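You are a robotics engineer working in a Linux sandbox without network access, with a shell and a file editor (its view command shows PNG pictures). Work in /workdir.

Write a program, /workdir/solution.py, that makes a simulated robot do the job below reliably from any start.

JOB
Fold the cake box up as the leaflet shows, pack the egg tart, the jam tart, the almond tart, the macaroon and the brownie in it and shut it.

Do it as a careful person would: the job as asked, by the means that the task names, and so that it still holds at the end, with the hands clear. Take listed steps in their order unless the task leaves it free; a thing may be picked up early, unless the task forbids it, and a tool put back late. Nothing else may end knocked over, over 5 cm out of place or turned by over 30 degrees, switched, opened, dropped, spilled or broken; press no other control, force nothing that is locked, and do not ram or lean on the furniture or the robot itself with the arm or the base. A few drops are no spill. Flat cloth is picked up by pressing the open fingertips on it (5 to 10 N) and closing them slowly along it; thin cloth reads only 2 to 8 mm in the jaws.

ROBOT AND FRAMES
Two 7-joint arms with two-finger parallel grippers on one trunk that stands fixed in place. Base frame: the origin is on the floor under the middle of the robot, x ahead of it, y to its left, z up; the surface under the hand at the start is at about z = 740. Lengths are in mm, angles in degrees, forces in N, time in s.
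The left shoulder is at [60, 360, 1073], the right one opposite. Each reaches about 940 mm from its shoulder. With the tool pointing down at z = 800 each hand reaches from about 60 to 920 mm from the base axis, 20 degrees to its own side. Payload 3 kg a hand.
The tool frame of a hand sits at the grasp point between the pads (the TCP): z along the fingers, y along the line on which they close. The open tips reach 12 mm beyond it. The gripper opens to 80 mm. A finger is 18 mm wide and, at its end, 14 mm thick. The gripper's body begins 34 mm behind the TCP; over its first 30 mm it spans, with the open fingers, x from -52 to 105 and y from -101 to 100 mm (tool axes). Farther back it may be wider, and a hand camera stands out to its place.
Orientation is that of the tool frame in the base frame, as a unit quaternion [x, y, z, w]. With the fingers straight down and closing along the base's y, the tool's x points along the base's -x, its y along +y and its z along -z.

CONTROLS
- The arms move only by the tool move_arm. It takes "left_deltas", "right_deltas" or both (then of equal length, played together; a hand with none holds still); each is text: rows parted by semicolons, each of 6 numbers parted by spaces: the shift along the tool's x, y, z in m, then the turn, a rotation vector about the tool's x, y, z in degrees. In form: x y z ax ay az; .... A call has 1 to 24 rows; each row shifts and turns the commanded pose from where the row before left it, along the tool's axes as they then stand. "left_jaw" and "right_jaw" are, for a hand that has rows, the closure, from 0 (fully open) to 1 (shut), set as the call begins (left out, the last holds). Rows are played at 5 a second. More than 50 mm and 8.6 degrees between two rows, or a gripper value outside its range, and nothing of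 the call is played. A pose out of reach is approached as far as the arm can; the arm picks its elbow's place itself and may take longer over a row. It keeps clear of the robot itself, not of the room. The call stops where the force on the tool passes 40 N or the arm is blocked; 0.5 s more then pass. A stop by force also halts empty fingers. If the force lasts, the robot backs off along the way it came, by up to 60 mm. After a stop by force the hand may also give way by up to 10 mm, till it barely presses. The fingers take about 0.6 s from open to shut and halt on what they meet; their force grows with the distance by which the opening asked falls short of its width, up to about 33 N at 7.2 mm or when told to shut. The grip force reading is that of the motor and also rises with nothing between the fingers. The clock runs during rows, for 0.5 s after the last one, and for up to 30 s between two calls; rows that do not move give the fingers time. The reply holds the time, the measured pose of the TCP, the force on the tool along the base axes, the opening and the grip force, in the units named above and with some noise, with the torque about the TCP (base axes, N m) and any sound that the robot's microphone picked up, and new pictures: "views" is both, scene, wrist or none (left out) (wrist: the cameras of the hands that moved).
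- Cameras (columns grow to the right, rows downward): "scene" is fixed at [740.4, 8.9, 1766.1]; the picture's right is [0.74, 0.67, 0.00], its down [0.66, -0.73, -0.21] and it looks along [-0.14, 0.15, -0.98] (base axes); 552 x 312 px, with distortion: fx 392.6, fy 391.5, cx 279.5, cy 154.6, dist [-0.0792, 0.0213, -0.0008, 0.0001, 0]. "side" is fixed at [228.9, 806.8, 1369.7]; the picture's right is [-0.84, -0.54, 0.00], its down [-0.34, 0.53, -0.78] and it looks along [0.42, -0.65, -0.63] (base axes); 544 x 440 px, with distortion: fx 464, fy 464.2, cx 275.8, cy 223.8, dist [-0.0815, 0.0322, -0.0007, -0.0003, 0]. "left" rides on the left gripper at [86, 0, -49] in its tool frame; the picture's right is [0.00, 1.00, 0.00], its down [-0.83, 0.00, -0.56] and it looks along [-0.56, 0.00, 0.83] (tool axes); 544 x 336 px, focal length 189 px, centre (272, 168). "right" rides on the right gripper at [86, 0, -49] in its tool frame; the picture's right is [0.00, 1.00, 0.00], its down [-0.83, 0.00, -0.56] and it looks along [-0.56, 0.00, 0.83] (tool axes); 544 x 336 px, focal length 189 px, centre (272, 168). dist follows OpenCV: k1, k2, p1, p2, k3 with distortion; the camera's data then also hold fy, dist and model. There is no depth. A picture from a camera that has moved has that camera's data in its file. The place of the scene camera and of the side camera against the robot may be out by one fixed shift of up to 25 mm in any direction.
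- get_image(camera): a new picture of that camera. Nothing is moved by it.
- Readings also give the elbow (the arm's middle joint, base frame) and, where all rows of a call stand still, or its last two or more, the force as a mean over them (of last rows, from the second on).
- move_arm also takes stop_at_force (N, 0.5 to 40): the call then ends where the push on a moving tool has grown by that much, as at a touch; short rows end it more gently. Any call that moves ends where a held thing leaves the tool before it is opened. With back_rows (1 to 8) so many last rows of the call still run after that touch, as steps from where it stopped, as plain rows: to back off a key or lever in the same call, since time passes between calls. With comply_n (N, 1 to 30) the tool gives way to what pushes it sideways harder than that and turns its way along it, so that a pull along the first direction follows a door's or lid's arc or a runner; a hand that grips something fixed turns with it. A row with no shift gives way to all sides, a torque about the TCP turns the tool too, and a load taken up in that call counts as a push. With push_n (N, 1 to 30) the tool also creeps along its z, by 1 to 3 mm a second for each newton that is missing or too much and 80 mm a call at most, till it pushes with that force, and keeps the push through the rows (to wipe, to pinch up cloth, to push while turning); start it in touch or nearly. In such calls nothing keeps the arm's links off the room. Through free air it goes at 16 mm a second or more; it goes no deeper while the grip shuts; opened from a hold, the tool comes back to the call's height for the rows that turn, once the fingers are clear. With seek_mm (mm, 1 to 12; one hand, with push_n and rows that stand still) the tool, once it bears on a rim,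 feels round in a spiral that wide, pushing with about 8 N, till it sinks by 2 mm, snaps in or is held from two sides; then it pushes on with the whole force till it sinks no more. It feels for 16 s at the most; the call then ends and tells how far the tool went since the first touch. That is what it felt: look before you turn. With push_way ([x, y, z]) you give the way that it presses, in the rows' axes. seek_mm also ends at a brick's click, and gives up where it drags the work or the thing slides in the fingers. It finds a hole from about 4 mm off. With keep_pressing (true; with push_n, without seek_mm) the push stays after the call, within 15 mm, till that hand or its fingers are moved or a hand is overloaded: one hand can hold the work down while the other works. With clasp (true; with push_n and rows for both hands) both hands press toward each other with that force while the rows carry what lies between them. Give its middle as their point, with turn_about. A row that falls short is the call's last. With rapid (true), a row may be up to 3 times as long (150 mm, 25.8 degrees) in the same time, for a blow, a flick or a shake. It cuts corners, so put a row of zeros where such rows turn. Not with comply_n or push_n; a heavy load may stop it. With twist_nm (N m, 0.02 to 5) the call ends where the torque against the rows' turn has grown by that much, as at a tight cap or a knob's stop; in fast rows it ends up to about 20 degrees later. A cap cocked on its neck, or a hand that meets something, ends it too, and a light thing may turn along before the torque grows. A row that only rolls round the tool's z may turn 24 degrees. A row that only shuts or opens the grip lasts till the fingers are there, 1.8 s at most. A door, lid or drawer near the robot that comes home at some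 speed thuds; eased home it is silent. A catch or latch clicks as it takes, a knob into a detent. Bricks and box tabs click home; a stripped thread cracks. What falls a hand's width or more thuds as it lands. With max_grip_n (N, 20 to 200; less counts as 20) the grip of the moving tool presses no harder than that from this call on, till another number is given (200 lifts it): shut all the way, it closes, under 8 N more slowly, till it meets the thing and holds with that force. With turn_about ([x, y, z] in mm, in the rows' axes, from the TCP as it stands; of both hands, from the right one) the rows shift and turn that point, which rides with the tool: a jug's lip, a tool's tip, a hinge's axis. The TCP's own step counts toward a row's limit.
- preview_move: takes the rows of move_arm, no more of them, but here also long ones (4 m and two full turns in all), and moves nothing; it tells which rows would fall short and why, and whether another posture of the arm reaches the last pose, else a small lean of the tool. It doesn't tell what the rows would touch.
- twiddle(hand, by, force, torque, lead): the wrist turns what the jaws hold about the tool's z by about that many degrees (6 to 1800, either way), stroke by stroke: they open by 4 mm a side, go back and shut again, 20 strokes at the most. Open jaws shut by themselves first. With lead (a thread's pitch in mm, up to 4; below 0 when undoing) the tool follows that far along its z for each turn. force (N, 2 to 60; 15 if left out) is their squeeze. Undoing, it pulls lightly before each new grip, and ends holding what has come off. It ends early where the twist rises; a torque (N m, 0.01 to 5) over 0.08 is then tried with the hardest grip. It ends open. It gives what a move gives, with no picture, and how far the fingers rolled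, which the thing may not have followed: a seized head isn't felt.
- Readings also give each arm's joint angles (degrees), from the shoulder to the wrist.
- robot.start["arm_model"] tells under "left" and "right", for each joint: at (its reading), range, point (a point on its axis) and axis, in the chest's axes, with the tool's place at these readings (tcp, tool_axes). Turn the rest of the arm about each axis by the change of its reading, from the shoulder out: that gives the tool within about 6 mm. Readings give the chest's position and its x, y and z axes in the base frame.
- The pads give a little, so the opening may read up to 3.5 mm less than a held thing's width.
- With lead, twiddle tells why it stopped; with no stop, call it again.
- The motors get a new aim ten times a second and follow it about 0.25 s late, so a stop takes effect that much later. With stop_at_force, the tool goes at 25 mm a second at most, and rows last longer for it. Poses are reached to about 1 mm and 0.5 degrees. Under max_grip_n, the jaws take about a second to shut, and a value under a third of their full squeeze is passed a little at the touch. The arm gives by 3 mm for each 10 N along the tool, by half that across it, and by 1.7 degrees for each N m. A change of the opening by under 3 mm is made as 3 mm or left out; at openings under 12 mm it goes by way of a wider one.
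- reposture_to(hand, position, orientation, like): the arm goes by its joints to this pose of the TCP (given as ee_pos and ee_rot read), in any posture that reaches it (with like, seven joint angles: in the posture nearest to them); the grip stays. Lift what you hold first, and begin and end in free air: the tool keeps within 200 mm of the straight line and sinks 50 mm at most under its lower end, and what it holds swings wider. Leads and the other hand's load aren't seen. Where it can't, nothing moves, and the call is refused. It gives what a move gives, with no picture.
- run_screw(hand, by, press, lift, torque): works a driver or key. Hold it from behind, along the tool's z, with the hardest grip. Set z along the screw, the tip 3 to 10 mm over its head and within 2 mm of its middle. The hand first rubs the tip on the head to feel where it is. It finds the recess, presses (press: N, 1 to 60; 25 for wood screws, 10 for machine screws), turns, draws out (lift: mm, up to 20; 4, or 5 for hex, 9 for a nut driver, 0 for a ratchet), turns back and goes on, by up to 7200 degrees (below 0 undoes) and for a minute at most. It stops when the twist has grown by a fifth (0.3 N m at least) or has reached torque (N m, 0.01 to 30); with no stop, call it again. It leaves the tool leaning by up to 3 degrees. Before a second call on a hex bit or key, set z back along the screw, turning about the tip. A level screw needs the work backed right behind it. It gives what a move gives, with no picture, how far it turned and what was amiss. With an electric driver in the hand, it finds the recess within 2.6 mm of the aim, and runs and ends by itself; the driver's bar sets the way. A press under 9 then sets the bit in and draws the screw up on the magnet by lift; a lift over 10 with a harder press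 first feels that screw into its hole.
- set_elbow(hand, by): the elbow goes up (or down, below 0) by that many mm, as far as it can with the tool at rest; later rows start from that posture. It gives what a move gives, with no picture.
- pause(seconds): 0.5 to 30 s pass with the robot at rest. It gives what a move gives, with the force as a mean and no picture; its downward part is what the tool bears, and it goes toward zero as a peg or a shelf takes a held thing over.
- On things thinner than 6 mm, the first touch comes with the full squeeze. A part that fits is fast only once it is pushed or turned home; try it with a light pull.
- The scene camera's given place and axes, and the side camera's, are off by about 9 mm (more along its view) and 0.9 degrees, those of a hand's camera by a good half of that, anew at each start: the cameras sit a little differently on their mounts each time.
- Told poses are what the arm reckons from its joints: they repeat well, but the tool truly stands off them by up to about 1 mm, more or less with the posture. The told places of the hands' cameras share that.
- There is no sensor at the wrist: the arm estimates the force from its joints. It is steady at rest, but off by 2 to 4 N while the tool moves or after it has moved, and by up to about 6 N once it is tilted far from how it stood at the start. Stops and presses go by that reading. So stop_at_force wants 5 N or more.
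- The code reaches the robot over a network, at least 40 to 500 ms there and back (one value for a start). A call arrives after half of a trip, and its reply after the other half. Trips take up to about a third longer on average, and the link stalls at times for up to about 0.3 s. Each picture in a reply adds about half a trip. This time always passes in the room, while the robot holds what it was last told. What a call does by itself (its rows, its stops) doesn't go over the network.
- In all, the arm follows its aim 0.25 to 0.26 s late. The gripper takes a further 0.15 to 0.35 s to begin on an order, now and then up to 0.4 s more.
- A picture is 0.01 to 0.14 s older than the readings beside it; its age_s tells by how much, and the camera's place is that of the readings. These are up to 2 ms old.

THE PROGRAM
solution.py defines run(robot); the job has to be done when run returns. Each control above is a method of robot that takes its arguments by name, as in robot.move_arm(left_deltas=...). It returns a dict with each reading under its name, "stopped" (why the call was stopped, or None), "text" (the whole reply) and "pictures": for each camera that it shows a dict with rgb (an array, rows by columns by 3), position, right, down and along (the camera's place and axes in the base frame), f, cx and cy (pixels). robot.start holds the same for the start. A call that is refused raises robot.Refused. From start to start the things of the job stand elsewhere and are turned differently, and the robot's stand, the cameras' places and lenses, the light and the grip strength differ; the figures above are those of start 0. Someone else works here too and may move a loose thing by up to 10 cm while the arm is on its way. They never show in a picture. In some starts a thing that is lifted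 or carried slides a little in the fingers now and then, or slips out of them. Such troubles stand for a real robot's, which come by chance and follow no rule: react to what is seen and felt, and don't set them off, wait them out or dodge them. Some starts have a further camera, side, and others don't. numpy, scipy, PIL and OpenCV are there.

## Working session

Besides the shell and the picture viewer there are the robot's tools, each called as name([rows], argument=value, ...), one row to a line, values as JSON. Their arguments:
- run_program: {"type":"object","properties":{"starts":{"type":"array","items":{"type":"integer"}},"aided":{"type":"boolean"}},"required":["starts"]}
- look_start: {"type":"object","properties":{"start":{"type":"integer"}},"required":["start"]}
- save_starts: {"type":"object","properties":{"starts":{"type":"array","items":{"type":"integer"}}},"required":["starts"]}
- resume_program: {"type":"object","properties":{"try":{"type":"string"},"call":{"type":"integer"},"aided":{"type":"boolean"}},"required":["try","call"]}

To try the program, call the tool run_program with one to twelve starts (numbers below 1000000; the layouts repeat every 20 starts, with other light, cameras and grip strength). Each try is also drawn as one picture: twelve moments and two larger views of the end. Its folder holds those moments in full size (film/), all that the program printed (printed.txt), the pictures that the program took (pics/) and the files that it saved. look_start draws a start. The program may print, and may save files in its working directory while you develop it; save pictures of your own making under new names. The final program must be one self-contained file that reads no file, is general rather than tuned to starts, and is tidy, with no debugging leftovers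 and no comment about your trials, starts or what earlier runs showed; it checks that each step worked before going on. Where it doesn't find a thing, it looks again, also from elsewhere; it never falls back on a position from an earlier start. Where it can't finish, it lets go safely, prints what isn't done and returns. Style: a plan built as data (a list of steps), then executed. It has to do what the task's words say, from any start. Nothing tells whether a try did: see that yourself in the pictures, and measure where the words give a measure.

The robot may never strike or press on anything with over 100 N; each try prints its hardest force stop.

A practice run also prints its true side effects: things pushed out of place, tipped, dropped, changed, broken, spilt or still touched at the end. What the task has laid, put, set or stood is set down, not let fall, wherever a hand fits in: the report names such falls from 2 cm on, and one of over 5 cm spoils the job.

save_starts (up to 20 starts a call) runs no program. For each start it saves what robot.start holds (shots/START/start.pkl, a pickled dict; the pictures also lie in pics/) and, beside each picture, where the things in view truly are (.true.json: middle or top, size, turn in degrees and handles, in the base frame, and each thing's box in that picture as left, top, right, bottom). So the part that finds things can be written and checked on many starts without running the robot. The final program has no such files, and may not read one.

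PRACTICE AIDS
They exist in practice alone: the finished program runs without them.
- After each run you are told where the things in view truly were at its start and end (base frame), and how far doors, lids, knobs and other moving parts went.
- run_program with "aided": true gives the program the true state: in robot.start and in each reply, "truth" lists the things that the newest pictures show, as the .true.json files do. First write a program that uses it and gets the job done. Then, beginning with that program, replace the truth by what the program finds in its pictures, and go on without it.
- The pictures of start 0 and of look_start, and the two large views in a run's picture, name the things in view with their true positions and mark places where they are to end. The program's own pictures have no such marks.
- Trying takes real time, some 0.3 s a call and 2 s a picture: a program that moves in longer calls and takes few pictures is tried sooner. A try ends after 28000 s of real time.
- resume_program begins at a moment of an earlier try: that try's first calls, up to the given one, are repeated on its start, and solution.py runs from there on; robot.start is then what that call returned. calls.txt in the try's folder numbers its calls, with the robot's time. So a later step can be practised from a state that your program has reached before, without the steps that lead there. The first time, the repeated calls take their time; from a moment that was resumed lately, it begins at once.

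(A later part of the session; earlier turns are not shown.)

```bash
cd /workdir && cp -r src src_074 && wc -l src/*.py && cat src/a_head.py src/b_model.py
```

```text
   52 src/a_head.py
  280 src/b_model.py
  161 src/c_scene.py
  122 src/d_arms.py
  121 src/e_poses.py
  786 src/f_job.py
   53 src/g_plan.py
 1575 total
"""Fold the cake box, pack the five pastries in it and shut it.

Lengths are in mm, angles in degrees, forces in N. The box frame lies on the table under the
middle of the base: x across the box (the left side is at -x), y toward the lid, z up.
"""
from collections import namedtuple
from contextlib import suppress
from functools import partial
from itertools import combinations, product

import cv2
import numpy as np
from scipy.spatial.transform import Rotation

X, Y, Z = np.eye(3)
TABLE = 740.0
Pose = namedtuple("Pose", "p R")


class Trouble(Exception):
    """A step did not work."""


# ---------------------------------------------------------------- geometry

def sin(angle):
    return np.sin(np.radians(angle))


def cos(angle):
    return np.cos(np.radians(angle))


def vec(*values):
    return np.array(values, float)


def unit(v):
    return v / np.maximum(np.linalg.norm(v, axis=-1, keepdims=True), 1e-9)


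def heading(angle):
    return vec(cos(angle), sin(angle), 0)


def turn(axis, angle):
    return cv2.Rodrigues(np.radians(angle) * unit(axis))[0]


def wrap(angle, period=360):
    return (angle + period / 2) % period - period / 2


# ---------------------------------------------------------------- the box as hinged panels

HALF_CARD = 1.5


def mirrored(outline):
    flipped = [(-x, y) for x, y in outline]
    return flipped[1::-1] + flipped[:1:-1]


SIDE = [(86.5, 88.2), (86.5, -88.2), (134.5, -88.2), (134.5, 88.2)]
FRONT_EAR = [(132.5, -88.2), (90, -88.2), (90, -147.8), (122.5, -147.8), (132.5, -128)]
BACK_EAR = [(90, 88.2), (132.5, 88.2), (132.5, 123.5), (122.5, 143.4), (90, 143.4)]
WING = [(82.1, 306), (82.1, 146), (90, 147.5), (99.3, 154), (106.3, 162), (114.6, 175),
        (122.1, 190.5), (122.1, 290)]

# name: (parent, convex outline on the flat blank, counter-clockwise, beginning with the hinge)
PANELS = {
    "base": (None, [(-86.5, -91.6), (86.5, -91.6), (86.5, 91.7), (-86.5, 91.7)]),
    "left side": ("base", mirrored(SIDE)),
    "right side": ("base", SIDE),
    "left front ear": ("left side", mirrored(FRONT_EAR)),
    "right front ear": ("right side", FRONT_EAR),
    "left back ear": ("left side", mirrored(BACK_EAR)),
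    "right back ear": ("right side", BACK_EAR),
    "front wall": ("base", [(88, -91.6), (-88, -91.6), (-88, -139.5), (88, -139.5)]),
    "wall top": ("front wall", [(84, -139.5), (-84, -139.5), (-84, -146.3), (84, -146.3)]),
    "inner wall": ("wall top", [(83.6, -146.3), (-83.6, -146.3), (-80.8, -192.3), (80.8, -192.3)]),
    "back wall": ("base", [(-86.2, 91.7), (86.2, 91.7), (86.2, 139.7), (-86.2, 139.7)]),
    "lid": ("back wall", [(-82.1, 139.7), (82.1, 139.7), (82.1, 312), (-82.1, 312)]),
    "left lid wing": ("lid", mirrored(WING)),
    "right lid wing": ("lid", WING),
    "lid flap": ("lid", [(-77.7, 312), (77.7, 312), (65.9, 352.1), (-65.9, 352.1)]),
}
HINGES = list(PANELS)[1:]
SIDES = ["right side", "left side"]
EARS = ["left front ear", "right front ear", "right back ear", "left back ear"]
FRONT = ["front wall", "wall top", "inner wall"]
LID = ["back wall", "lid", "left lid wing", "right lid wing", "lid flap"]


class Panel:
    """A panel's outline as half-planes and as a row of sample points."""

    def __init__(self, name):
        self.parent, outline = PANELS[name]
        corners = np.c_[np.array(outline, float), np.zeros(len(outline))]
        sides = np.roll(corners, -1, axis=0) - corners
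        self.pivot, self.axis = corners[0], unit(sides[0])
        self.normals = unit(np.cross(sides, Z))
        self.offsets = np.sum(self.normals * corners, axis=1)
        counts = (np.linalg.norm(sides, axis=1) // 5).astype(int)
        index = np.repeat(np.arange(len(corners)), counts)
        share = np.concatenate([(np.arange(n) + 1) / (n + 1) for n in counts])
        self.points = corners[index] + share[:, None] * sides[index]
        self.outward = self.normals[index]
        self.cut = np.full(len(index), self.parent is not None) & (index > 0)
        for parent, other in PANELS.values():
            if parent == name:
                a, b = vec(*other[0], 0), vec(*other[1], 0)
                self.cut &= np.linalg.norm(np.cross(self.points - a, unit(b - a)), axis=1) > 0.5


MODEL = {name: Panel(name) for name in PANELS}


def frame_of(state):
    return Pose(vec(state["x"], state["y"], state["z"]), turn(Z, state["yaw"]))


def panel_frames(state):
    """For each panel, the pose that takes points of the flat blank to the base frame."""
    frame = frame_of(state)
    frames = {"base": Pose(frame.p + HALF_CARD * Z, frame.R)}
    for name in HINGES:
        panel = MODEL[name]
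        p, R = frames[panel.parent]
        fold = turn(panel.axis, state[name])
        frames[name] = Pose(p + R @ (panel.pivot - fold @ panel.pivot), R @ fold)
    return frames


def first_card(frames, eye, points, skip):
    """How far the sight line to each point runs before it meets card; the point lies at 1."""
    nearest = np.full(len(points), np.inf)
    for name, (p, R) in frames.items():
        if name != skip:
            start, way = (eye - p) @ R, (points - eye) @ R
            reach = -start[2] / np.where(np.abs(way[:, 2]) < 1e-9, 1e-9, way[:, 2])
            spot = start + reach[:, None] * way
            inside = np.all(spot @ MODEL[name].normals.T < MODEL[name].offsets + 1, axis=1)
            nearest = np.where(inside & (reach > 0), np.minimum(nearest, reach), nearest)
    return nearest


# ---------------------------------------------------------------- pictures

MOUNT = {hand: [f"{hand} camera {i}" for i in range(6)] for hand in ("left", "right")}


def lookup(image, pixels):
    flat = pixels.reshape(-1, 2).astype(np.float32)
    padded = np.resize(flat, (len(flat) // 1000 + 1, 1000, 2))
    values = cv2.remap(image, padded, None, cv2.INTER_LINEAR, borderMode=cv2.BORDER_REPLICATE)
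    values = values.reshape(-1, *image.shape[2:])[:len(flat)]
    return values.reshape(pixels.shape[:-1] + image.shape[2:])


class View:
    """A hand camera's picture. The state holds the correction of the camera's mount."""

    def __init__(self, hand, picture, tool, opening):
        self.hand, self.tool, self.opening = hand, tool, opening
        self.rgb = np.asarray(picture["rgb"], np.float32)
        self.pale = self.rgb @ np.float32([0, 0.25, 0.75]) + 12
        self.golden = np.maximum(self.rgb @ np.float32([0.7, 0.5, -0.9]), 0) + 25
        self.dark = 4000 / (self.rgb @ np.float32([0.6, 0.4, 0]) + 12)
        self.told = Pose(vec(*picture["position"]),
                         np.array([picture[k] for k in ("right", "down", "along")], float).T)
        self.focal, self.centre = picture["f"], vec(picture["cx"], picture["cy"]) - 0.5

    def camera(self, state):
        mount = vec(*(state[key] for key in MOUNT[self.hand]))
        return Pose(self.told.p + self.told.R @ mount[:3],
                    self.told.R @ cv2.Rodrigues(np.radians(mount[3:]))[0])

    def project(self, state, points):
        p, R = self.camera(state)
        local = (points - p) @ R
        return local[..., :2] / np.maximum(local[..., 2:], 1) * self.focal + self.centre

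    def shows(self, state, points):
        """Which points fall into the picture and are not behind the hand's own fingers."""
        u, v = np.moveaxis(self.project(state, points), -1, 0)
        rows, columns = self.pale.shape
        seen = (u > 5) & (u < columns - 6) & (v > 5) & (v < rows - 24)
        eye = (self.camera(state).p - self.tool.p) @ self.tool.R
        way = (points - self.tool.p) @ self.tool.R - eye
        for level in (-11, 11):
            reach = (level - eye[0]) / np.minimum(way[..., 0], -1e-6)
            aside = np.abs(eye[1] + reach * way[..., 1]) - self.opening / 2
            depth = eye[2] + reach * way[..., 2]
            seen &= ~((reach < 1) & (depth < 17) & (aside > -5) & (aside < 32))
        return seen


# A shape is a function of a state and a view. It gives the points at which an image of that view
# should fall along the normals; locate tells where these points lie for another state.
Edges = namedtuple("Edges", "image locate pixels normals")


def edges_in(state, view, image, locate, along, across):
    points = locate(state)
    pixels = view.project(state, points)
    normals = unit(view.project(state, points + along) - pixels)[:, ::-1] * (1, -1)
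    side = np.sum(normals * (view.project(state, points + across) - pixels), axis=1)
    return Edges(image, locate, pixels, normals * np.sign(side)[:, None])


def card(names, outline_only=False):
    """The shape of these panels: their outline against the table, and their brown cut edges."""
    def shape(state, view):
        frames, eye = panel_frames(state), view.camera(state).p
        flats, alongs, acrosses = {}, [], []
        for name in names:
            panel, (p, R) = MODEL[name], frames[name]
            face = np.repeat([1.0, -1.0], len(panel.points))[:, None]
            flat = np.tile(panel.points, (2, 1)) + face * HALF_CARD * Z
            points, outward = p + flat @ R.T, np.tile(panel.outward, (2, 1)) @ R.T
            along, sight = np.cross(R[:, 2], outward), unit(points - eye)
            facing = -np.sum(sight * face * R[:, 2], axis=1)
            cut_in_view = np.tile(panel.cut, 2) & (np.sum(sight * outward, axis=1) < -0.35)
            across = unit(np.cross(along, sight))
            darker = np.where(cut_in_view[:, None], -face * R[:, 2], outward)
            across *= np.sign(np.sum(across * darker, axis=1))[:, None]
            probes = np.concatenate([points + k * across for k in (0, 2.5, 5, -3)])
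            here, near, far, behind = first_card(frames, eye, probes, name).reshape(4, -1)
            keep = (facing > 0.12) & np.isinf(near) & np.isinf(far)
            if not outline_only:
                keep |= cut_in_view & ((facing > 0.08) | np.isfinite(behind))
            keep &= (here > 0.985) & view.shows(state, points)
            flats[name] = flat[keep]
            alongs.append(along[keep])
            acrosses.append(across[keep])

        def locate(trial):
            moved = panel_frames(trial)
            return np.vstack([moved[name].p + flats[name] @ moved[name].R.T for name in names])
        return edges_in(state, view, view.pale, locate, np.vstack(alongs), np.vstack(acrosses))
    return shape


def rigid_edges(state, view, image, points, outward):
    """The level edges of a rigid thing, given in its own frame."""
    p, R = frame_of(state)
    keep = view.shows(state, p + points @ R.T)

    def locate(trial):
        return frame_of(trial).p + points[keep] @ frame_of(trial).R.T
    across = outward[keep] @ R.T
    return edges_in(state, view, image, locate, np.cross(Z, across), across)


def find_steps(edges, span):
    """Along each normal: the offset of the likeliest fall in the image, and its relative size."""
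    offsets = np.arange(-span - 1.5, span + 1.51, 0.5)
    spots = edges.pixels[:, None] + offsets[None, :, None] * edges.normals[:, None]
    tangent = (edges.normals[:, ::-1] * (1, -1))[:, None]
    profile = sum(lookup(edges.image, spots + k * tangent) for k in np.linspace(-3.5, 3.5, 6))
    fall, level = profile[:, :-4] - profile[:, 4:], profile[:, :-4] + profile[:, 4:]
    offsets = offsets[2:-2]
    peak = (fall[:, 1:-1] >= fall[:, :-2]) & (fall[:, 1:-1] > fall[:, 2:])
    merit = (2 * fall / level)[:, 1:-1] * peak
    best = 1 + np.argmax(merit * np.exp(-0.5 * (offsets[1:-1] / span) ** 2), axis=1)
    rows = np.arange(len(spots))
    a, b, c = (fall[rows, best + k] for k in (-1, 0, 1))
    shift = np.clip(0.5 * (a - c) / np.minimum(a - 2 * b + c, -1e-6), -0.5, 0.5)
    return offsets[best] + 0.5 * shift, merit[rows, best - 1]


def search_place(state, view, shape, span, yaw_span):
    """Shift and turn the thing in the state to where its edges best match the picture."""
    edges = shape(state, view)
    slope = np.dstack(np.gradient(cv2.GaussianBlur(np.log(edges.image), (0, 0), 3))[::-1])
    centre, best = frame_of(state).p, (-np.inf, 0, 0, 0)
    stride = 1 + len(edges.pixels) // 160
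    points, normals = edges.locate(state)[::stride] - centre, edges.normals[::stride]
    grid = np.arange(-span, span + 1, 6.0)
    shifts = np.stack(np.meshgrid(grid, grid, [0.0]), axis=-1).reshape(-1, 1, 3)
    for yaw in np.arange(-yaw_span, yaw_span + 1, 2.5):
        moved = centre + points @ turn(Z, yaw).T + shifts
        turned = normals @ turn(Z, yaw)[:2, :2]
        fall = -np.sum(lookup(slope, view.project(state, moved)) * turned, axis=-1)
        merit = np.sum(np.clip(fall, -0.012, 0.035) * view.shows(state, moved), axis=1)
        best = max(best, (merit.max(), *shifts[merit.argmax(), 0, :2], yaw))
    for key, change in zip(("x", "y", "yaw"), best[1:]):
        state[key] += change


def search_values(state, views, shape, ranges, span=1.5):
    """Set these entries of the state to the values at which the shape best matches."""
    def merit(values):
        trial, total = {**state, **dict(zip(ranges, values))}, 0
        for view in views:
            offset, size = find_steps(shape(trial, view), span)
            total += np.sum(np.minimum(size, 0.4) * np.exp(-(offset / span) ** 2) - 0.08)
        return total
    state.update(zip(ranges, max(product(*ranges.values()), key=merit)))


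def fit(state, views, shape, free, spans=(8, 4, 2, 2)):
    """Refine the free entries of the state (name: expected error) on the shape's edges."""
    keys, spread = list(free), vec(*free.values())
    prior = vec(*(state[key] for key in keys))
    for span in spans:
        edges = [shape(state, view) for view in views]
        offset, size = np.hstack([find_steps(each, span) for each in edges])

        def misses(values):
            trial = {**state, **dict(zip(keys, values))}
            return np.hstack([np.sum((view.project(trial, e.locate(trial)) - e.pixels) * e.normals, 1)
                              for view, e in zip(views, edges)]) - offset

        values = vec(*(state[key] for key in keys))
        miss, trust = misses(values), np.clip((size - 0.04) / 0.12, 0, 1)
        jacobian = np.array([misses(values + d) - miss for d in 0.01 * np.eye(len(keys))]).T / 0.01
        step = np.zeros(len(keys))
        for scale in span * vec(1, 0.6, 0.4, 0.3, 0.25, 0.25):
            weight = trust / (1 + ((miss + jacobian @ step) / scale) ** 2) ** 2
            step = -np.linalg.solve(jacobian.T * weight @ jacobian + np.diag(spread ** -2),
                                    jacobian.T * weight @ miss + (values - prior) / spread ** 2)
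        state.update(zip(keys, values + step))


def agreement(state, views, shape, least=20):
    """The share of the shape's expected edge points that the pictures show."""
    offset, size = np.hstack([find_steps(shape(state, view), 2) for view in views])
    return np.sum((np.abs(offset) < 1.3) & (size > 0.06)) / max(len(size), least)
```

```bash
cd /workdir && cat src/c_scene.py src/d_arms.py
```

```text
# ---------------------------------------------------------------- the table, the slots, the lid, the pastries

def table_edge(state, view):
    along = np.arange(-300.0, 301, 8)[:, None] * Y
    return rigid_edges(state, view, view.golden, along, np.tile(-X, (len(along), 1)))


def find_table_edge(state, views):
    """The base x of the table's near edge."""
    edge = {**state, "yaw": 0.0}
    ranges = {"x": np.arange(250, state["x"] - 60, 5.0), "yaw": (-4, -2, 0, 2, 4)}
    search_values(edge, views, table_edge, ranges, span=5)
    fit(edge, views, table_edge, {"x": 10, "yaw": 2})
    if agreement(edge, views, table_edge) < 0.6:
        raise Trouble("the table's edge is not to be seen")
    return edge["x"]


def front_lies_flat(state, view):
    flat, front = {**state, **dict.fromkeys(FRONT, 0.0)}, card(FRONT, outline_only=True)
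    fit(flat, [view], front, {"x": 2, "y": 2, "front wall": 4}, (5, 3, 2))
    return agreement(flat, [view], front) > 0.6


def slots_open(state, view):
    """Whether the view shows the base's two slots as dark bars, with no tabs in them."""
    p, R = frame_of(state)
    grid = np.stack(np.meshgrid(np.arange(36, 61, 3.0), np.arange(-90, -69, 1.0), [3.0]), axis=-1)
    profiles = [lookup(view.pale, view.project(state, p + grid * (side, 1, 1) @ R.T)).mean(axis=(1, 2))
                for side in (-1, 1)]
    return any(profile[:10].min() < 0.7 * profile[-4:].mean() for profile in profiles)


def lid_elevation(state, views):
    """The lid's angle at which its print looks alike in two views; 0 if it is not over the box."""
    flat = np.stack(np.meshgrid(np.arange(-66, 67, 1.5), np.arange(160, 300, 1.5), -HALF_CARD), -1)

    def match(elevation):
        p, R = panel_frames({**state, "back wall": 88, "lid": elevation - 88})["lid"]
        patches = [lookup(view.pale, view.project(state, p + flat[:, :, 0] @ R.T)) for view in views]
        details = [cv2.GaussianBlur(each, (0, 0), 1.2) - cv2.GaussianBlur(each, (0, 0), 5)
                   for each in patches]
        return np.corrcoef([each.ravel() for each in details])[0, 1]
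    best = max(np.arange(120.0, 186), key=match)
    return best if match(best) > 0.4 else 0.0


# A tint is log(red / green) and log(red / blue); a pastry has one at its middle and one around it.
# The sheen is how much its looks may change as it is turned in the light.
# The slot is its place in the box, with the heading of the hand's camera that leaves the fingers room.
Pastry = namedtuple("Pastry", "width height grip tints sheen slot")
PASTRIES = {
    "egg tart": Pastry(55, 21, 49.5, ((0.27, 1.25), (0.3, 1.3)), 0.6, (-42, 9, 160)),
    "jam tart": Pastry(55, 21, 49.5, ((1.2, 1.25), (1.15, 1.25)), 0.7, (41, 8, 203)),
    "almond tart": Pastry(55, 21, 49.5, ((0.14, 0.45), (0.42, 1.15)), 0.45, (0, 53, 270)),
    "macaroon": Pastry(45, 18, 43, ((0.17, 0.62), (0.18, 0.65)), 0.3, (-33, -46, 240)),
    "brownie": Pastry(42, 22, 39.5, ((0.27, 0.42), (0.27, 0.42)), 0.9, (33, -46, 270)),
}
BOARD = TABLE + 10
GRIP_HEIGHT = 22  # the TCP above the foot of a gripped pastry
CIRCLE = np.array([heading(angle) for angle in range(0, 360, 10)])


def outline(name):
    """The shape of a pastry whose foot is in the state: its rim, or the brownie's silhouette."""
    width, height = PASTRIES[name][:2]

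    def rim(state, view):
        return rigid_edges(state, view, view.golden, width / 2 * CIRCLE + height * Z, CIRCLE)

    def block(state, view):
        p, R = frame_of(state)
        outward = np.repeat(CIRCLE[::9], 9, axis=0)
        along = np.tile(np.linspace(-15, 15, 9), 4)[:, None] * np.cross(Z, outward)
        far_side = outward @ R.T @ (view.camera(state).p - p) < width / 2
        points = (width / 2 - 1) * outward + along + np.outer(np.where(far_side, height - 1, 1), Z)
        return rigid_edges(state, view, view.dark, points, outward)
    return block if name == "brownie" else rim


def ring(state, view, image, centres, radius):
    return lookup(image, view.project(state, centres[:, None] + radius * CIRCLE[::2]))


def colour_match(state, view, name, feet):
    """How well the colours above each foot point suit the pastry, from 0 to 1.

    Glare can make one tart look like another, so the other tarts' colours count by half.
    """
    width, height = PASTRIES[name][:2]
    logs, tops = np.log(view.rgb + 10), feet + height * Z
    rings = [ring(state, view, logs[..., :1] - logs[..., 1:], tops, share * width)
             for share in (0.15, 0.35)]

    def suits(tints):
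        misses = [(seen - tint) / (0.12 + 0.25 * tint[0], 0.2 + 0.2 * tint[1])
                  for seen, tint in zip(rings, tints)]
        return np.sqrt(np.exp(-0.5 * np.sum(np.square(misses), axis=-1)).mean(axis=-1).prod(axis=0))
    match = np.max([suits(each.tints) * (1 if other == name else 0.5)
                    for other, each in PASTRIES.items() if each.width == width], axis=0)
    if name == "brownie":
        darkness = np.median(ring(state, view, view.dark, tops, 0.25 * width), axis=1)
        match *= np.clip(np.log(darkness / np.median(view.dark)) / 0.3 - 0.4, 0, 1)
    return match


def likeness(state, view, name, feet):
    """The colour match, weighed by how well a thing of that size stands out all round."""
    width, height = PASTRIES[name][:2]
    image, shares, level = ((view.dark, (0.4, 0.9), height / 2) if name == "brownie"
                            else (view.golden, (0.45, 0.48, 0.6), height))
    *inside, outside = (ring(state, view, image, feet + level * Z, share * width) for share in shares)
    contrast = np.log(np.max(inside, axis=0) / outside)
    contrast = np.clip(np.percentile(contrast, 25, axis=1) / 0.2, 0, 1)
    return contrast * colour_match(state, view, name, feet)


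def between_fingers(state, view, name):
    """The log colours that the view shows where the top of the gripped pastry would be."""
    width, height = PASTRIES[name][:2]
    disc = np.linspace(0.1, 0.47, 7)[:, None, None] * width * CIRCLE
    top = view.tool.p + (height - GRIP_HEIGHT) * Z + disc.reshape(-1, 3) @ view.tool.R.T
    return np.log(lookup(cv2.GaussianBlur(view.rgb, (0, 0), 1.5), view.project(state, top)) + 15)


def difference(before, after):
    """How unlike two sets of log colours are, allowing for a change of exposure."""
    change = after - before
    change -= np.clip(np.median(change), -0.25, 0.25)
    return np.median(np.linalg.norm(change, axis=1))


def candidates(state, view, name, around, span):
    """The likeliest places of the pastry within span of the point around, as scores and states."""
    grid = np.arange(-span, span + 1, 3.0)
    feet = around + np.stack(np.meshgrid(grid, grid, [0.0]), axis=-1).reshape(-1, 3)
    feet = feet[view.shows(state, feet + 20 * Z)]
    merit, shape, found = likeness(state, view, name, feet), outline(name), []
    while len(found) < 4 and np.max(merit, initial=0) > 0.2:
        foot = feet[merit.argmax()]
        pastry = {**state, "x": foot[0], "y": foot[1], "z": foot[2], "yaw": 0.0}
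        if name == "brownie":
            near = np.arange(-9, 10, 4.5)
            search_values(pastry, [view], shape, {"x": foot[0] + near, "y": foot[1] + near,
                                                  "yaw": np.arange(0, 90, 11.25)}, span=4)
        fit(pastry, [view], shape, {"x": 8, "y": 8, "z": 1, "yaw": 10}, (6, 4, 3, 2))
        suits = likeness(state, view, name, frame_of(pastry).p[None])[0]
        found.append((suits * agreement(pastry, [view], shape) ** 2, pastry))
        merit[np.linalg.norm(feet - foot, axis=1) < 25] = 0
    return found


def find_pastries(state, view, names, around, span, taken=()):
    """Those of the named pastries that the view shows, as states; no two share a place."""
    options = [[(0.17, None), *candidates(state, view, name, around, span)] for name in names]
    for choice in sorted(product(*options), key=lambda each: -np.prod([score for score, _ in each])):
        found = {name: pastry for name, (_, pastry) in zip(names, choice) if pastry}
        feet = [vec(pastry["x"], pastry["y"], pastry["z"]) for pastry in found.values()]
        if all(np.linalg.norm(a - b) > 46 for a, b in (*combinations(feet, 2), *product(feet, taken))):
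            return found

# ---------------------------------------------------------------- the arms

TIP, FINGER, PAD = 12.2, 14.0, 17.8  # tips beyond the TCP, a finger's thickness, a pad's height
SIDE_OF = {"left": 1, "right": -1}
SHOULDER = {hand: vec(60, 360 * side, TABLE) for hand, side in SIDE_OF.items()}


def attitude(camera, toward=X, lean=0):
    """The tool pointing down with its camera to one side, the wrist leaning toward another."""
    z = -(sin(lean) * toward + cos(lean) * Z)
    x = unit(camera - z * (camera @ z))
    return np.stack([x, np.cross(z, x), z], axis=1)


def tips_at(point, R):
    return Pose(point - TIP * R[:, 2], R)


def shifted(pose, by):
    return Pose(pose.p + by, pose.R)


def at_height(pose, z):
    return shifted(pose, (z - pose.p[2]) * Z)


def drawn_back(pose, distance):
    return shifted(pose, -distance * pose.R[:, 2])


def swung(pose, pivot, axis, angle):
    R = turn(axis, angle)
    return Pose(pivot + R @ (pose.p - pivot), R @ pose.R)


def swing_and_twist(hand, R):
    """The tool's lean as a rotation vector, and its turn within the range that the wrist has."""
    swing = unit(np.cross(-Z, R[:, 2])) * np.degrees(np.arccos(np.clip(-R[2, 2], -1, 1)))
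    x = Rotation.from_rotvec(-swing, degrees=True).apply(R[:, 0])
    middle = -45 * SIDE_OF[hand]
    return np.r_[swing, middle + wrap(np.degrees(np.arctan2(-x[1], -x[0])) - middle)]


def between(hand, start, end, step, swivel):
    """Evenly spaced poses from start to end, at most step mm and swivel degrees apart."""
    a, b = swing_and_twist(hand, start.R), swing_and_twist(hand, end.R)
    count = max(np.linalg.norm(end.p - start.p) / step, np.linalg.norm(b - a) / swivel, 1)
    poses = []
    for share in np.linspace(0, 1, int(np.ceil(count - 1e-6)) + 1)[1:]:
        angles = a + share * (b - a)
        R = Rotation.from_rotvec(angles[:3], degrees=True).as_matrix() @ turn(Z, angles[3])
        poses.append(Pose(start.p + share * (end.p - start.p), R @ attitude(-X)))
    return poses


def row(start, end):
    rotation = Rotation.from_matrix(start.R.T @ end.R).as_rotvec(degrees=True)
    return " ".join(f"{v:.6f}" for v in (*(start.R.T @ (end.p - start.p) / 1000), *rotation))


class Arms:
    """Moves the hands through poses in the base frame and keeps track of what they were told."""

    def __init__(self, robot):
        self.robot, self.reply, self.clicks = robot, robot.start, 0
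        self.aim = {hand: self.measured(hand) for hand in SIDE_OF}

    def measured(self, hand):
        return Pose(vec(*self.reply[f"{hand}_ee_pos"]),
                    Rotation.from_quat(self.reply[f"{hand}_ee_rot"]).as_matrix())

    def rest(self, hand):
        """The hand stands still in free air, so it is where it was told to be."""
        self.aim[hand] = self.measured(hand)

    def unwind(self, hand):
        """The upper arm winds up over many moves; if it has, undo that by a move to the side."""
        joints = self.reply[f"{hand}_joint angles"]
        if abs(joints[2]) < 45:
            return False
        with suppress(self.robot.Refused):
            self.reply = self.robot.reposture_to(
                hand=hand, position=[620, 420 * SIDE_OF[hand], 980], like=[0, 15, 0, 120, 0, 45, joints[6]],
                orientation=list(self.reply[f"{hand}_ee_rot"]))
        self.rest(hand)
        return True

    def opening(self, hand):
        return self.reply[f"{hand}_opening"]

    def push(self, hand):
        return self.reply[f"{hand}_contact_force"][2]

    def view(self, hand):
        picture = self.robot.get_image(camera=hand)["pictures"][hand]
        return View(hand, picture, self.measured(hand), self.opening(hand))

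    def move(self, hand, poses, opening=None, step=35, swivel=7, touch=None):
        """Go through the poses; with touch, only until the hand is pushed back that hard."""
        options, interruptions = {"stop_at_force": touch} if touch else {}, 0
        if opening is not None:
            options[f"{hand}_jaw"] = float(np.clip(1 - opening / 80, 0, 1))
        while poses:
            poses = [pose for start, end in zip([self.aim[hand], *poses], poses)
                     for pose in between(hand, start, end, step, swivel)]
            played, poses = poses[:24], poses[24:]
            rows = "; ".join(map(row, [self.aim[hand], *played], played))
            self.reply = self.robot.move_arm(**{f"{hand}_deltas": rows}, **options)
            self.clicks += self.reply["text"].partition("heard:")[2].count("click")
            stopped, short = self.reply["stopped"], "out of reach" in self.reply["text"]
            self.aim[hand] = self.measured(hand) if stopped or short else played[-1]
            if stopped and "held thing" in stopped and interruptions < 4:
                # Soft food sets this stop off too; a picture later tells whether it is still held.
                here, interruptions = self.aim[hand], interruptions + 1
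                gaps = [np.linalg.norm(p - here.p) + 100 * np.linalg.norm(R - here.R) for p, R in played]
                poses = played[int(np.argmin(gaps)):] + poses
            elif stopped and touch:
                return
            elif stopped or short:
                raise Trouble(f"the {hand} arm stopped: {stopped or 'out of reach'}")
```

```bash
cd /workdir && cat src/e_poses.py && sed -n 1,330p src/f_job.py
```

```text
# ---------------------------------------------------------------- hand poses in the box frame

# A flap is folded with the hand as a fork: the inner finger stands on the parent panel and pins it,
# the outer one hooks under the flap and drives it over as the jaws close and the wrist leans in.
# Card springs back by about two fifths, so each crease is bent past where it is to rest.
Fold = namedtuple("Fold", "hinge inward length camera stand leans")
NEAR_LEANS = ((20, -2), (25, -2), (35, 2), (45, 6), (58, 12), (70, 16), (80, 20), (90, 23),
              (100, 26), (110, 28), (130, 26), (138, 24))
FAR_LEANS = ((20, -2), (25, -2), (35, 2), (45, 6), (58, 11), (70, 15), (80, 17), (108, 19))
WIDE_LEANS = ((30, -2), (45, 2), (60, 7), (75, 13), (90, 19), (105, 23), (115, 24), (130, 24),
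              (150, 20), (160, 14.7), (170, 7.8), (178, 1.8))
FOLDS = {
    "left side": Fold(vec(-86.5, -60, 0), X, 48, -Y, 41, NEAR_LEANS),
    "right side": Fold(vec(86.5, 55, 0), -X, 48, Y, 41, FAR_LEANS),
    "left lid wing": Fold(vec(-82.1, 240, 0), X, 40, Y, 50, WIDE_LEANS),
    "right lid wing": Fold(vec(82.1, 240, 0), -X, 40, -Y, 50, WIDE_LEANS),
    "lid flap": Fold(vec(20, 312, 0), -Y, 40, -X, 50, WIDE_LEANS),
}
FRONT_HINGE, BACK_HINGE = vec(0, -91.6, HALF_CARD), vec(0, 91.7, HALF_CARD)
WALL, PINCH_HEIGHT, CLEAR_HEIGHT, SWING_X = 48.0, 41.0, 115.0, -12.0


def fork_setting(fold, angle):
    """The lean and the opening at which the outer finger holds the flap at this angle."""
    lean = np.interp(angle, *zip(*fold.leans))
    heel, slope = FINGER * (lean > 0), angle - lean
    stand = fold.stand + heel
    rise = PAD * (slope < 90) + stand * sin(lean) + HALF_CARD * (cos(lean) + cos(slope))
    contact = min(fold.length, rise / sin(slope))
    return lean, stand * cos(lean) + contact * cos(slope) + HALF_CARD * (sin(slope) - sin(lean)) - heel


def fork(fold, lean, opening):
    """The inner finger standing on the parent panel."""
    heel = FINGER * (lean > 0)
    across = cos(lean) * fold.inward - sin(lean) * Z
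    foot = fold.hinge + (fold.stand + heel) * fold.inward + 2 * HALF_CARD * Z
    return tips_at(foot - (opening / 2 + heel) * across, attitude(fold.camera, fold.inward, lean))


def hook(fold, corner, lean):
    """The open hand with the upper corner of its outer pad at this point."""
    R = attitude(fold.camera, fold.inward, lean)
    return tips_at(corner + 40 * (cos(lean) * fold.inward - sin(lean) * Z) + PAD * R[:, 2], R)


def at_side(side, angle):
    """The shut left fingers on the outer face of a side wall that stands at this angle."""
    along, outward = vec(side * cos(angle), 0, sin(angle)), vec(side * sin(angle), 0, -cos(angle))
    reach = vec(WALL if angle < 90 else 39, 0, 39)  # a wall that leans out is met at its edge
    contact = vec(86.5 * side, 25, HALF_CARD) + reach * along + HALF_CARD * outward
    return tips_at(contact + vec(FINGER * side, 0, 9 * sin(22)), attitude(Y, Y, 22))


def at_ear(side, end, angle, gap=0):
    """Shut fingers on the outer face of an ear that stands at this angle."""
    along = vec(-side * sin(angle), end * cos(angle), 0)
    outward = vec(side * cos(angle), end * sin(angle), 0)
    offset = HALF_CARD + gap + np.abs(outward) @ (16, 9, 0)
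    R = attitude(end * Y, end * Y, np.interp(angle, (0, 150), (10, 25)))
    return tips_at(vec(86.5 * side, 88.2 * end, 30) + 36 * along + offset * outward, R)


def under_panel(end, pivot, elevation, reach, lean):
    """Shut fingers, leaning out, on the outer face of a panel at the front (-1) or back (1)."""
    R = attitude(-end * Y, end * Y, lean)
    along = vec(0, end * cos(elevation), sin(elevation))
    outward = vec(0, end * sin(elevation), -cos(elevation))
    return tips_at(pivot + reach * along + (HALF_CARD + 9 * abs(outward @ R[:, 0])) * outward, R)


def lid_hinge(wall):
    return BACK_HINGE + WALL * vec(0, cos(wall), sin(wall))


def lid_sweep(x, keys):
    """Poses on the lid's outer face; a key is the back wall's angle, the lid's elevation,
    the distance from the lid's hinge and the hand's lean."""
    def pose(wall, elevation, reach, lean):
        return under_panel(1, lid_hinge(wall) + x * X, elevation, reach, lean)
    poses = [pose(*keys[0])]
    for a, b in zip(keys, keys[1:]):
        count = 2 + int(np.linalg.norm(pose(*a).p - pose(*b).p) / 12)
        poses += [pose(*key) for key in np.linspace(a, b, count + 1)[1:]]
    return poses


def inside_lid(point, wall, elevation):
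    """Where the middle of a fingertip is that rests on this point of the lid's inner face."""
    along, inward = vec(0, cos(elevation), sin(elevation)), vec(0, -sin(elevation), cos(elevation))
    return (lid_hinge(wall) + point[0] * X + (point[1] - BACK_HINGE[1] - WALL) * along
            + (HALF_CARD + 9 * sin(elevation)) * inward)


def astride_front(inner_y, z, opening):
    """The jaws astride the front wall, with the inner pad's lower edge at this place."""
    return tips_at(vec(0, inner_y - opening / 2, z), attitude(X))


def astride_back(gap, z, lean):
    """The open jaws over the lid's hinge: one fingertip is on the lid, the other one at this
    height and this far behind the back wall."""
    corner = vec(SWING_X, BACK_HINGE[1] + HALF_CARD + gap, z)
    return tips_at(corner - 40 * vec(0, cos(lean), -sin(lean)), attitude(-X, Y, lean))


def at_flap(y, z):
    """Shut fingers with their leading corner at this place, to push the lid's flap back."""
    R = attitude(-Y, -Y, 30)
    return tips_at(vec(0, y, z) + 9 * R[:, 0], R)


def on_inner_wall(wall, elevation, reach):
    """The y and z of the inner pad as it bears on the inner wall, this far from its hinge."""
    def along(angle):
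        return vec(0, -cos(angle), sin(angle))
    point = (FRONT_HINGE + WALL * along(wall) + 6.8 * along(elevation - 15)
             + reach * along(elevation) + HALF_CARD * along(elevation - 90))
    return point[1] - FINGER * np.clip((190 - elevation) / 20, 0, 1), point[2]


# ---------------------------------------------------------------- the job

PLACE = {"x": 8, "y": 8, "yaw": 3}
SPRUNG = dict(zip(FRONT, (50.0, 53.0, 15.0)))
LOCKED = dict(zip(FRONT + SIDES + EARS[:2], (89.0, 82.0, 98.0, 90.0, 90.0, 90.0, 90.0)))
SPRING_BACK = 0.575
# From the box's middle to the nearest pastry: for the flat blank, for a hand at its front, for the tray
BLANK_GAP, WORK_GAP, PACK_GAP = 275, 300, 170

# crease: (how far it is bent at first, how far at most, lowest, wanted and highest angle of rest)
Bend = namedtuple("Bend", "first most low wanted high")
BENDS = {
    **dict.fromkeys(SIDES, Bend(162, 168, 81, 85, 97)),
    **dict.fromkeys(["left front ear", "right front ear"], Bend(163, 182, 77, 83, 100)),
    **dict.fromkeys(["left back ear", "right back ear"], Bend(176, 186, 84, 88, 100)),
    **dict.fromkeys(["left lid wing", "right lid wing"], Bend(162, 176, 89, 94, 110)),
    "lid flap": Bend(120, 150, 60, 68, 85),
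}

# After work on a crease: where along the box to look, and the ranges of the hinges that have moved
LYING = {"back wall": (0, 24), "lid": (0, 24)}
SIGHTS = {
    "left side": (0, {"left side": (0, 110)}),
    "right side": (0, {"left side": (60, 110), "right side": (0, 110)}),
    **{ear: (0, {ear: (0, 120)}) for ear in EARS},
    "back wall": (210, {"back wall": (0, 60), "lid": (0, 48)}),
    **{name: (FOLDS[name].hinge[1] - 25, {**LYING, name: (0, 120)}) for name in LID[2:]},
}

# Keys of on_inner_wall. The front wall comes up first, or the inner wall would drag an ear inward.
ROLL = [(50, 118, 6), (70, 136, 10), (92, 156, 20), (92, 170, 34), (88, 190, 38)]

# Keys of lid_sweep. Near its hinge, the push on the lid also keeps the back wall upright;
# once that hinge has been bent it gives easily, and the push has to move there sooner.
FIRST_SWING = [(14, 14, 155, 70), (25, 38, 152, 66), (48, 68, 148, 64), (60, 89, 130, 70),
               (70, 105, 80, 68), (80, 118, 36, 60), (90, 132, 26, 52), (90, 150, 28, 30)]
LATER_SWING = [(14, 14, 155, 70), (25, 38, 152, 66), (32, 70, 148, 66), (34, 92, 140, 70),
               (36, 99, 100, 70), (44, 103, 60, 68), (57, 109, 32, 62), (72, 118, 18, 55),
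               (90, 132, 26, 52), (90, 150, 28, 30)]


def carried_by(hinge):
    """The panels that turn with a hinge."""
    return [hinge] + [name for child in HINGES if MODEL[child].parent == hinge
                      for name in carried_by(child)]


class Job:
    def __init__(self, robot):
        self.arms = Arms(robot)
        self.box = dict.fromkeys(["yaw", *HINGES, *MOUNT["left"], *MOUNT["right"]], 0.0)
        self.box.update(zip("xy", np.mean([aim.p for aim in self.arms.aim.values()], axis=0)), z=TABLE)
        self.edge = self.board_side = None
        self.pastries = {}  # the foot point of each pastry that is not yet packed
        self.packed = {}
        self.bent = {}  # how far each crease was last bent
        self.locked = False
        self.pinching = {}  # for a hand that holds a wall: its height when the box is on the table
        self.taken_from = None  # the right hand's pose when it gripped the pastry that it holds

    # ------------------------------------------------------------ moving in the box frame

    def go(self, hand, *poses, **manner):
        p, R = frame_of(self.box)
        self.arms.move(hand, [Pose(p + R @ pose.p, R @ pose.R) for pose in poses], **manner)

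    def in_box_frame(self, pose):
        p, R = frame_of(self.box)
        return Pose(R.T @ (pose.p - p), R.T @ pose.R)

    def at(self, hand):
        return self.in_box_frame(self.arms.aim[hand])

    def travel(self, hand, pose, opening=None):
        """Go to the pose over the top of the tray."""
        over = [at_height(each, CLEAR_HEIGHT) for each in (self.at(hand), pose)
                if each.p[2] < CLEAR_HEIGHT]
        self.go(hand, *over, pose, opening=opening)

    def park(self, hand, distance=235):
        side = SIDE_OF[hand]
        place = Pose(vec(0, distance * side, 190), attitude(side * Y, side * Y, 15))
        if np.linalg.norm(self.at(hand).p - place.p) > 25:
            self.travel(hand, place)
        if hand == "left" and self.arms.unwind(hand):
            self.travel(hand, place)
        self.arms.rest(hand)

    def pressed(self, hand, pose, depth):
        """The pose that presses straight down, at about 2 N a mm, as the arm gives."""
        outward = unit((pose.p - self.in_box_frame(Pose(SHOULDER[hand], pose.R)).p) * (1, 1, 0))
        return shifted(pose, -depth * (Z + 0.25 * outward))

    def bear_down(self, hand, pose):
        """Come slowly to press on something; the jolt of the first touch may stop the arm once."""
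        try:
            self.go(hand, pose, step=1.6, swivel=2)
        except Trouble:
            self.go(hand, pose, step=0.8, swivel=1)

    def pinch(self, hand, side, y, lean=20):
        """Take hold of a side wall from above."""
        toward = SIDE_OF[hand] * Y
        grip = Pose(vec(side * 86.5, y, PINCH_HEIGHT), attitude(toward, toward, lean))
        self.travel(hand, drawn_back(grip, 45), opening=54)
        self.go(hand, grip, step=12)
        self.pinching[hand] = PINCH_HEIGHT
        self.go(hand, grip, grip, grip, grip, opening=0)
        self.check_pinch(hand)

    def check_pinch(self, hand):
        if self.arms.opening(hand) < HALF_CARD:
            del self.pinching[hand]
            raise Trouble("the wall is not in the fingers")

    def heave(self, hand, height):
        """Hold the pinched wall this far above the table; below 0, press it down."""
        if height <= 0 and self.at(hand).p[2] > self.pinching[hand] + 3:
            self.set_down(hand, self.at(hand))
        self.go(hand, at_height(self.at(hand), self.pinching[hand] + height), step=6)
        self.check_pinch(hand)

    def set_down(self, hand, grip):
        """Lower the pinched box; it meets the table early if it has slid in the fingers."""
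        self.check_pinch(hand)
        self.go(hand, at_height(grip, self.pinching[hand]), step=5, swivel=2, touch=14)
        self.pinching[hand] = self.at(hand).p[2]
        if self.arms.reply["stopped"]:
            self.go(hand, at_height(grip, self.pinching[hand]), step=5, swivel=2)

    def slide(self, hand, x, y, yaw=0):
        """Slide the box by its pinched wall."""
        self.heave(hand, 1)
        grip = self.at(hand)
        self.box.update(x=x, y=y, yaw=yaw)
        self.go(hand, grip, step=10, swivel=2)

    def unpinch(self, hand):
        del self.pinching[hand]
        self.go(hand, self.at(hand), opening=40)
        self.go(hand, drawn_back(self.at(hand), 60), step=20)

    def let_go(self):
        """Put down what is held and take both hands clear."""
        for hand in ("right", "left"):
            for move in (self.release, self.park):
                with suppress(Trouble, self.arms.robot.Refused):
                    move(hand)

    def release(self, hand):
        if hand in self.pinching:
            with suppress(Trouble):
                self.heave(hand, 0)
        if hand in self.pinching:
            self.unpinch(hand)
        elif hand == "right" and self.taken_from:
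            place, self.taken_from = self.taken_from, None
            self.travel(hand, shifted(place, 30 * Z))
            self.go(hand, place, step=9)
            self.release(hand)
        elif self.at(hand).p[2] < CLEAR_HEIGHT:
            opening = self.arms.opening(hand)
            self.go(hand, self.at(hand), opening=min(opening + 20, 80) if opening > 10 else None)
            self.go(hand, drawn_back(self.at(hand), 70), step=12)

    # ------------------------------------------------------------ looking

    def picture(self, hand, x, y, z, camera=-X):
        self.travel(hand, Pose(vec(x, y, z), attitude(camera)))
        self.arms.rest(hand)
        return self.arms.view(hand)

    def look(self, y=0, moved=(), unsure=()):
        """Find the box again; moved gives the range in which each of some hinges may now stand."""
        loose = {name for hinge in moved for name in carried_by(hinge)}
        known = [name for name in PANELS if name not in unsure]
        steady = card([name for name in known if name not in loose])
        nearest = vec(max(-45, 395 - self.box["x"]), y, self.headroom(y))
        for offset in (vec(0, 0, 0), vec(-30, 20, 70), vec(20, 0, 110)):
            # One picture cannot tell a steep wall from a shallow one on the same line of sight.
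            views = [self.picture("left", *(nearest + offset + x * X)) for x in (0, 100)[:1 + bool(moved)]]
            for lost in (False, True):
                box = dict(self.box)
                if lost:
                    search_place(box, views[0], steady, 120, 30)
                fit(box, views, steady, PLACE, (10, 6, 3, 2))
                for hinges in self.search_order(moved):
                    ranges = {h: np.arange(moved[h][0], moved[h][1] + 1, 3.0 * len(hinges))
                              for h in hinges}
                    search_values(box, views, card(carried_by(hinges[0])), ranges, 1.5 * len(hinges))
                bent = {h: 4 for h in HINGES
                        if (box[h] != 0 or h in moved) and not (self.locked and h in LOCKED)}
                fit(box, views, card(known), {**PLACE, **bent}, (5, 3, 2, 2))
                if agreement(box, views, card(known), least=100) > 0.6:
                    self.box = box
                    return views[0]
        raise Trouble("the box is not to be made out")

    def look_at(self, name):
        self.look(*SIGHTS[name])

    def look_at_sides(self):
        self.look(0, dict.fromkeys(SIDES, (30, 110)))

    @staticmethod
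    def search_order(moved):
        """The moved hinges in groups: the back wall and the lid are searched together."""
        pair = ("back wall", "lid") if {"back wall", "lid"} <= set(moved) else ()
        return [pair] * bool(pair) + [(hinge,) for hinge in moved if hinge not in pair]

    def headroom(self, y):
        """A height for the looking hand that is clear of the lid."""
        frames = panel_frames(self.box)
        points = np.vstack([frames[name].p + MODEL[name].points @ frames[name].R.T for name in LID])
        points = (points - frame_of(self.box).p) @ frame_of(self.box).R
        return max(165, np.max(points[np.abs(points[:, 1] - y) < 150, 2], initial=0) + 50)

    def find_blank(self):
        """Find the flat blank under the left hand, or else from further places."""
        blank = card(PANELS, outline_only=True)
        for place in (None, vec(480, 230, 1090), vec(600, 100, 1090), vec(450, 60, 1090)):
            if place is not None:
                self.arms.move("left", [Pose(place, attitude(-X))])
            view = self.arms.view("left")
            box = {**self.box, "x": view.tool.p[0] + 60, "y": view.tool.p[1] - 60, "yaw": 0.0}
            search_place(box, view, card(PANELS), 240, 40)
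            fit(box, [view], blank, {**PLACE, **mount_errors("left")}, (12, 8, 4, 2))
            if agreement(box, [view], blank, least=100) > 0.6:
                self.box.update({key: box[key] for key in PLACE})
                return
        raise Trouble("the blank is not to be seen")

    def survey(self):
        """Calibrate both hand cameras on the blank; find the table's edge and the pastries."""
        self.find_blank()
        self.park("right")
        left = [self.picture("left", *place) for place in
                ((-40, 150, 230, Y), (-60, 80, 230, -X), (-40, 30, 230, -Y))]
        self.park("left")
        right = [self.picture("right", *place) for place in ((-70, -170, 210, -Y), (-80, -160, 190, -X))]
        blank = card(PANELS, outline_only=True)
        fit(self.box, left + right, blank, {**PLACE, **mount_errors("left"), **mount_errors("right")},
            (16, 12, 8, 4, 2, 2))
        if min(agreement(self.box, views, blank) for views in (left, right)) < 0.65:
            raise Trouble("the pictures of the blank do not agree")
        self.edge = find_table_edge(self.box, left[::2])
        self.find_board()
        self.park("right")

    def find_board(self):
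        for x, y, z in ((-130, -260, 270), (-220, -260, 300), (-30, -260, 270), (-130, -380, 300)):
            place = vec(self.box["x"] + x, self.box["y"] + y, TABLE + z)
            self.travel("right", self.in_box_frame(Pose(place, attitude(-X))))
            around = vec(place[0] + 90, place[1], BOARD)
            found = find_pastries(self.box, self.arms.view("right"), PASTRIES, around, 240)
            if len(found) > len(self.pastries):
                self.pastries = {name: frame_of(pastry).p for name, pastry in found.items()}
            if len(found) == len(PASTRIES):
                break
        if len(self.pastries) < 3:
            raise Trouble("the pastries are not to be seen")
        middle = np.mean(list(self.pastries.values()), axis=0)
        self.pastries = {name: self.pastries.get(name, middle) for name in PASTRIES}
        self.board_side = max(foot[1] for foot in self.pastries.values())

    # ------------------------------------------------------------ creases

    def next_bend(self, name):
        """How far to bend this crease now, or None if it rests where it should."""
        bend, rest = BENDS[name], self.box[name]
        if rest > bend.high:
            raise Trouble(f"the {name} stands at {rest:.0f} degrees")
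        if rest >= bend.low:
            return None
        if rest < 0.65 * bend.wanted or name not in self.bent:
            return bend.first
        return min(self.bent[name] + (bend.wanted - rest) / SPRING_BACK, bend.most)

    def stand_fork(self, hand, fold, lean, opening, depth):
        lever = (opening / 2 + FINGER * (lean > 0)) * cos(lean) - TIP * sin(lean)
        return self.pressed(hand, fork(fold, lean + 0.0032 * depth * lever, opening), depth)

    def drive_over(self, hand, fold, start, top):
        """With the fork standing and wide open, bend the flap to the top angle and let it back."""
        lean_now, opening = fork_setting(fold, start)[0], 80
        for angle in (*np.arange(start, top), top):
            lean, wanted = fork_setting(fold, angle)
            if opening - wanted >= 3.3 or abs(lean - lean_now) > 3 or angle == top:
                lean_now, opening = lean, wanted if opening - wanted >= 3.1 else opening
                self.go(hand, self.stand_fork(hand, fold, lean, opening, 8.5),
                        opening=opening, step=8, swivel=4)
        self.go(hand, self.stand_fork(hand, fold, lean_now, opening, 4), step=3)
        for angle in np.linspace(top, SPRING_BACK * top - 14, 5)[1:]:
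            lean, opening = fork_setting(fold, angle)
            self.go(hand, self.stand_fork(hand, fold, lean, opening, 4), opening=opening, step=12)
        self.go(hand, *(shifted(self.at(hand), z * Z) for z in (4, 8, 14, 30, 55, 80)))

    def lift_hooked(self, hand, fold, top):
        """The outer finger is under the flap's edge: stand the fork up and bend the flap."""
        self.go(hand, hook(fold, fold.hinge - (fold.length - 8.5) * fold.inward + 23 * Z, -10),
                step=3, swivel=3)
        self.bear_down(hand, self.stand_fork(hand, fold, -2, 80, 8))
        self.drive_over(hand, fold, fold.leans[0][0] + 3, top)

    def bend_further(self, name, top):
        """Come down astride a flap that already stands, and bend it further."""
        fold = FOLDS[name]
        start = max(self.box[name] - 12, 45)
        lean = fork_setting(fold, start)[0]
        self.travel("left", shifted(fork(fold, lean, 80), 55 * Z - 6 * fold.inward), opening=80)
        self.go("left", shifted(fork(fold, lean, 80), 8 * Z - 6 * fold.inward), step=15)
        self.bear_down("left", self.stand_fork("left", fold, lean, 80, 10))
        self.drive_over("left", fold, start, top)

    def settle(self, name, bend):
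        """Call bend with a growing top angle until the crease rests where it should."""
        for _ in range(3):
            top = self.next_bend(name)
            if top is None or top == self.bent.get(name) == BENDS[name].most:
                break
            bend(top)
            self.bent[name] = top
        if self.next_bend(name) and self.box[name] < BENDS[name].low - 9:
            raise Trouble(f"the {name} springs back to {self.box[name]:.0f} degrees")

    # ------------------------------------------------------------ the sides

    def place(self, gap):
        """The x, y and yaw of the box this far from the pastries, within reach of both arms."""
```

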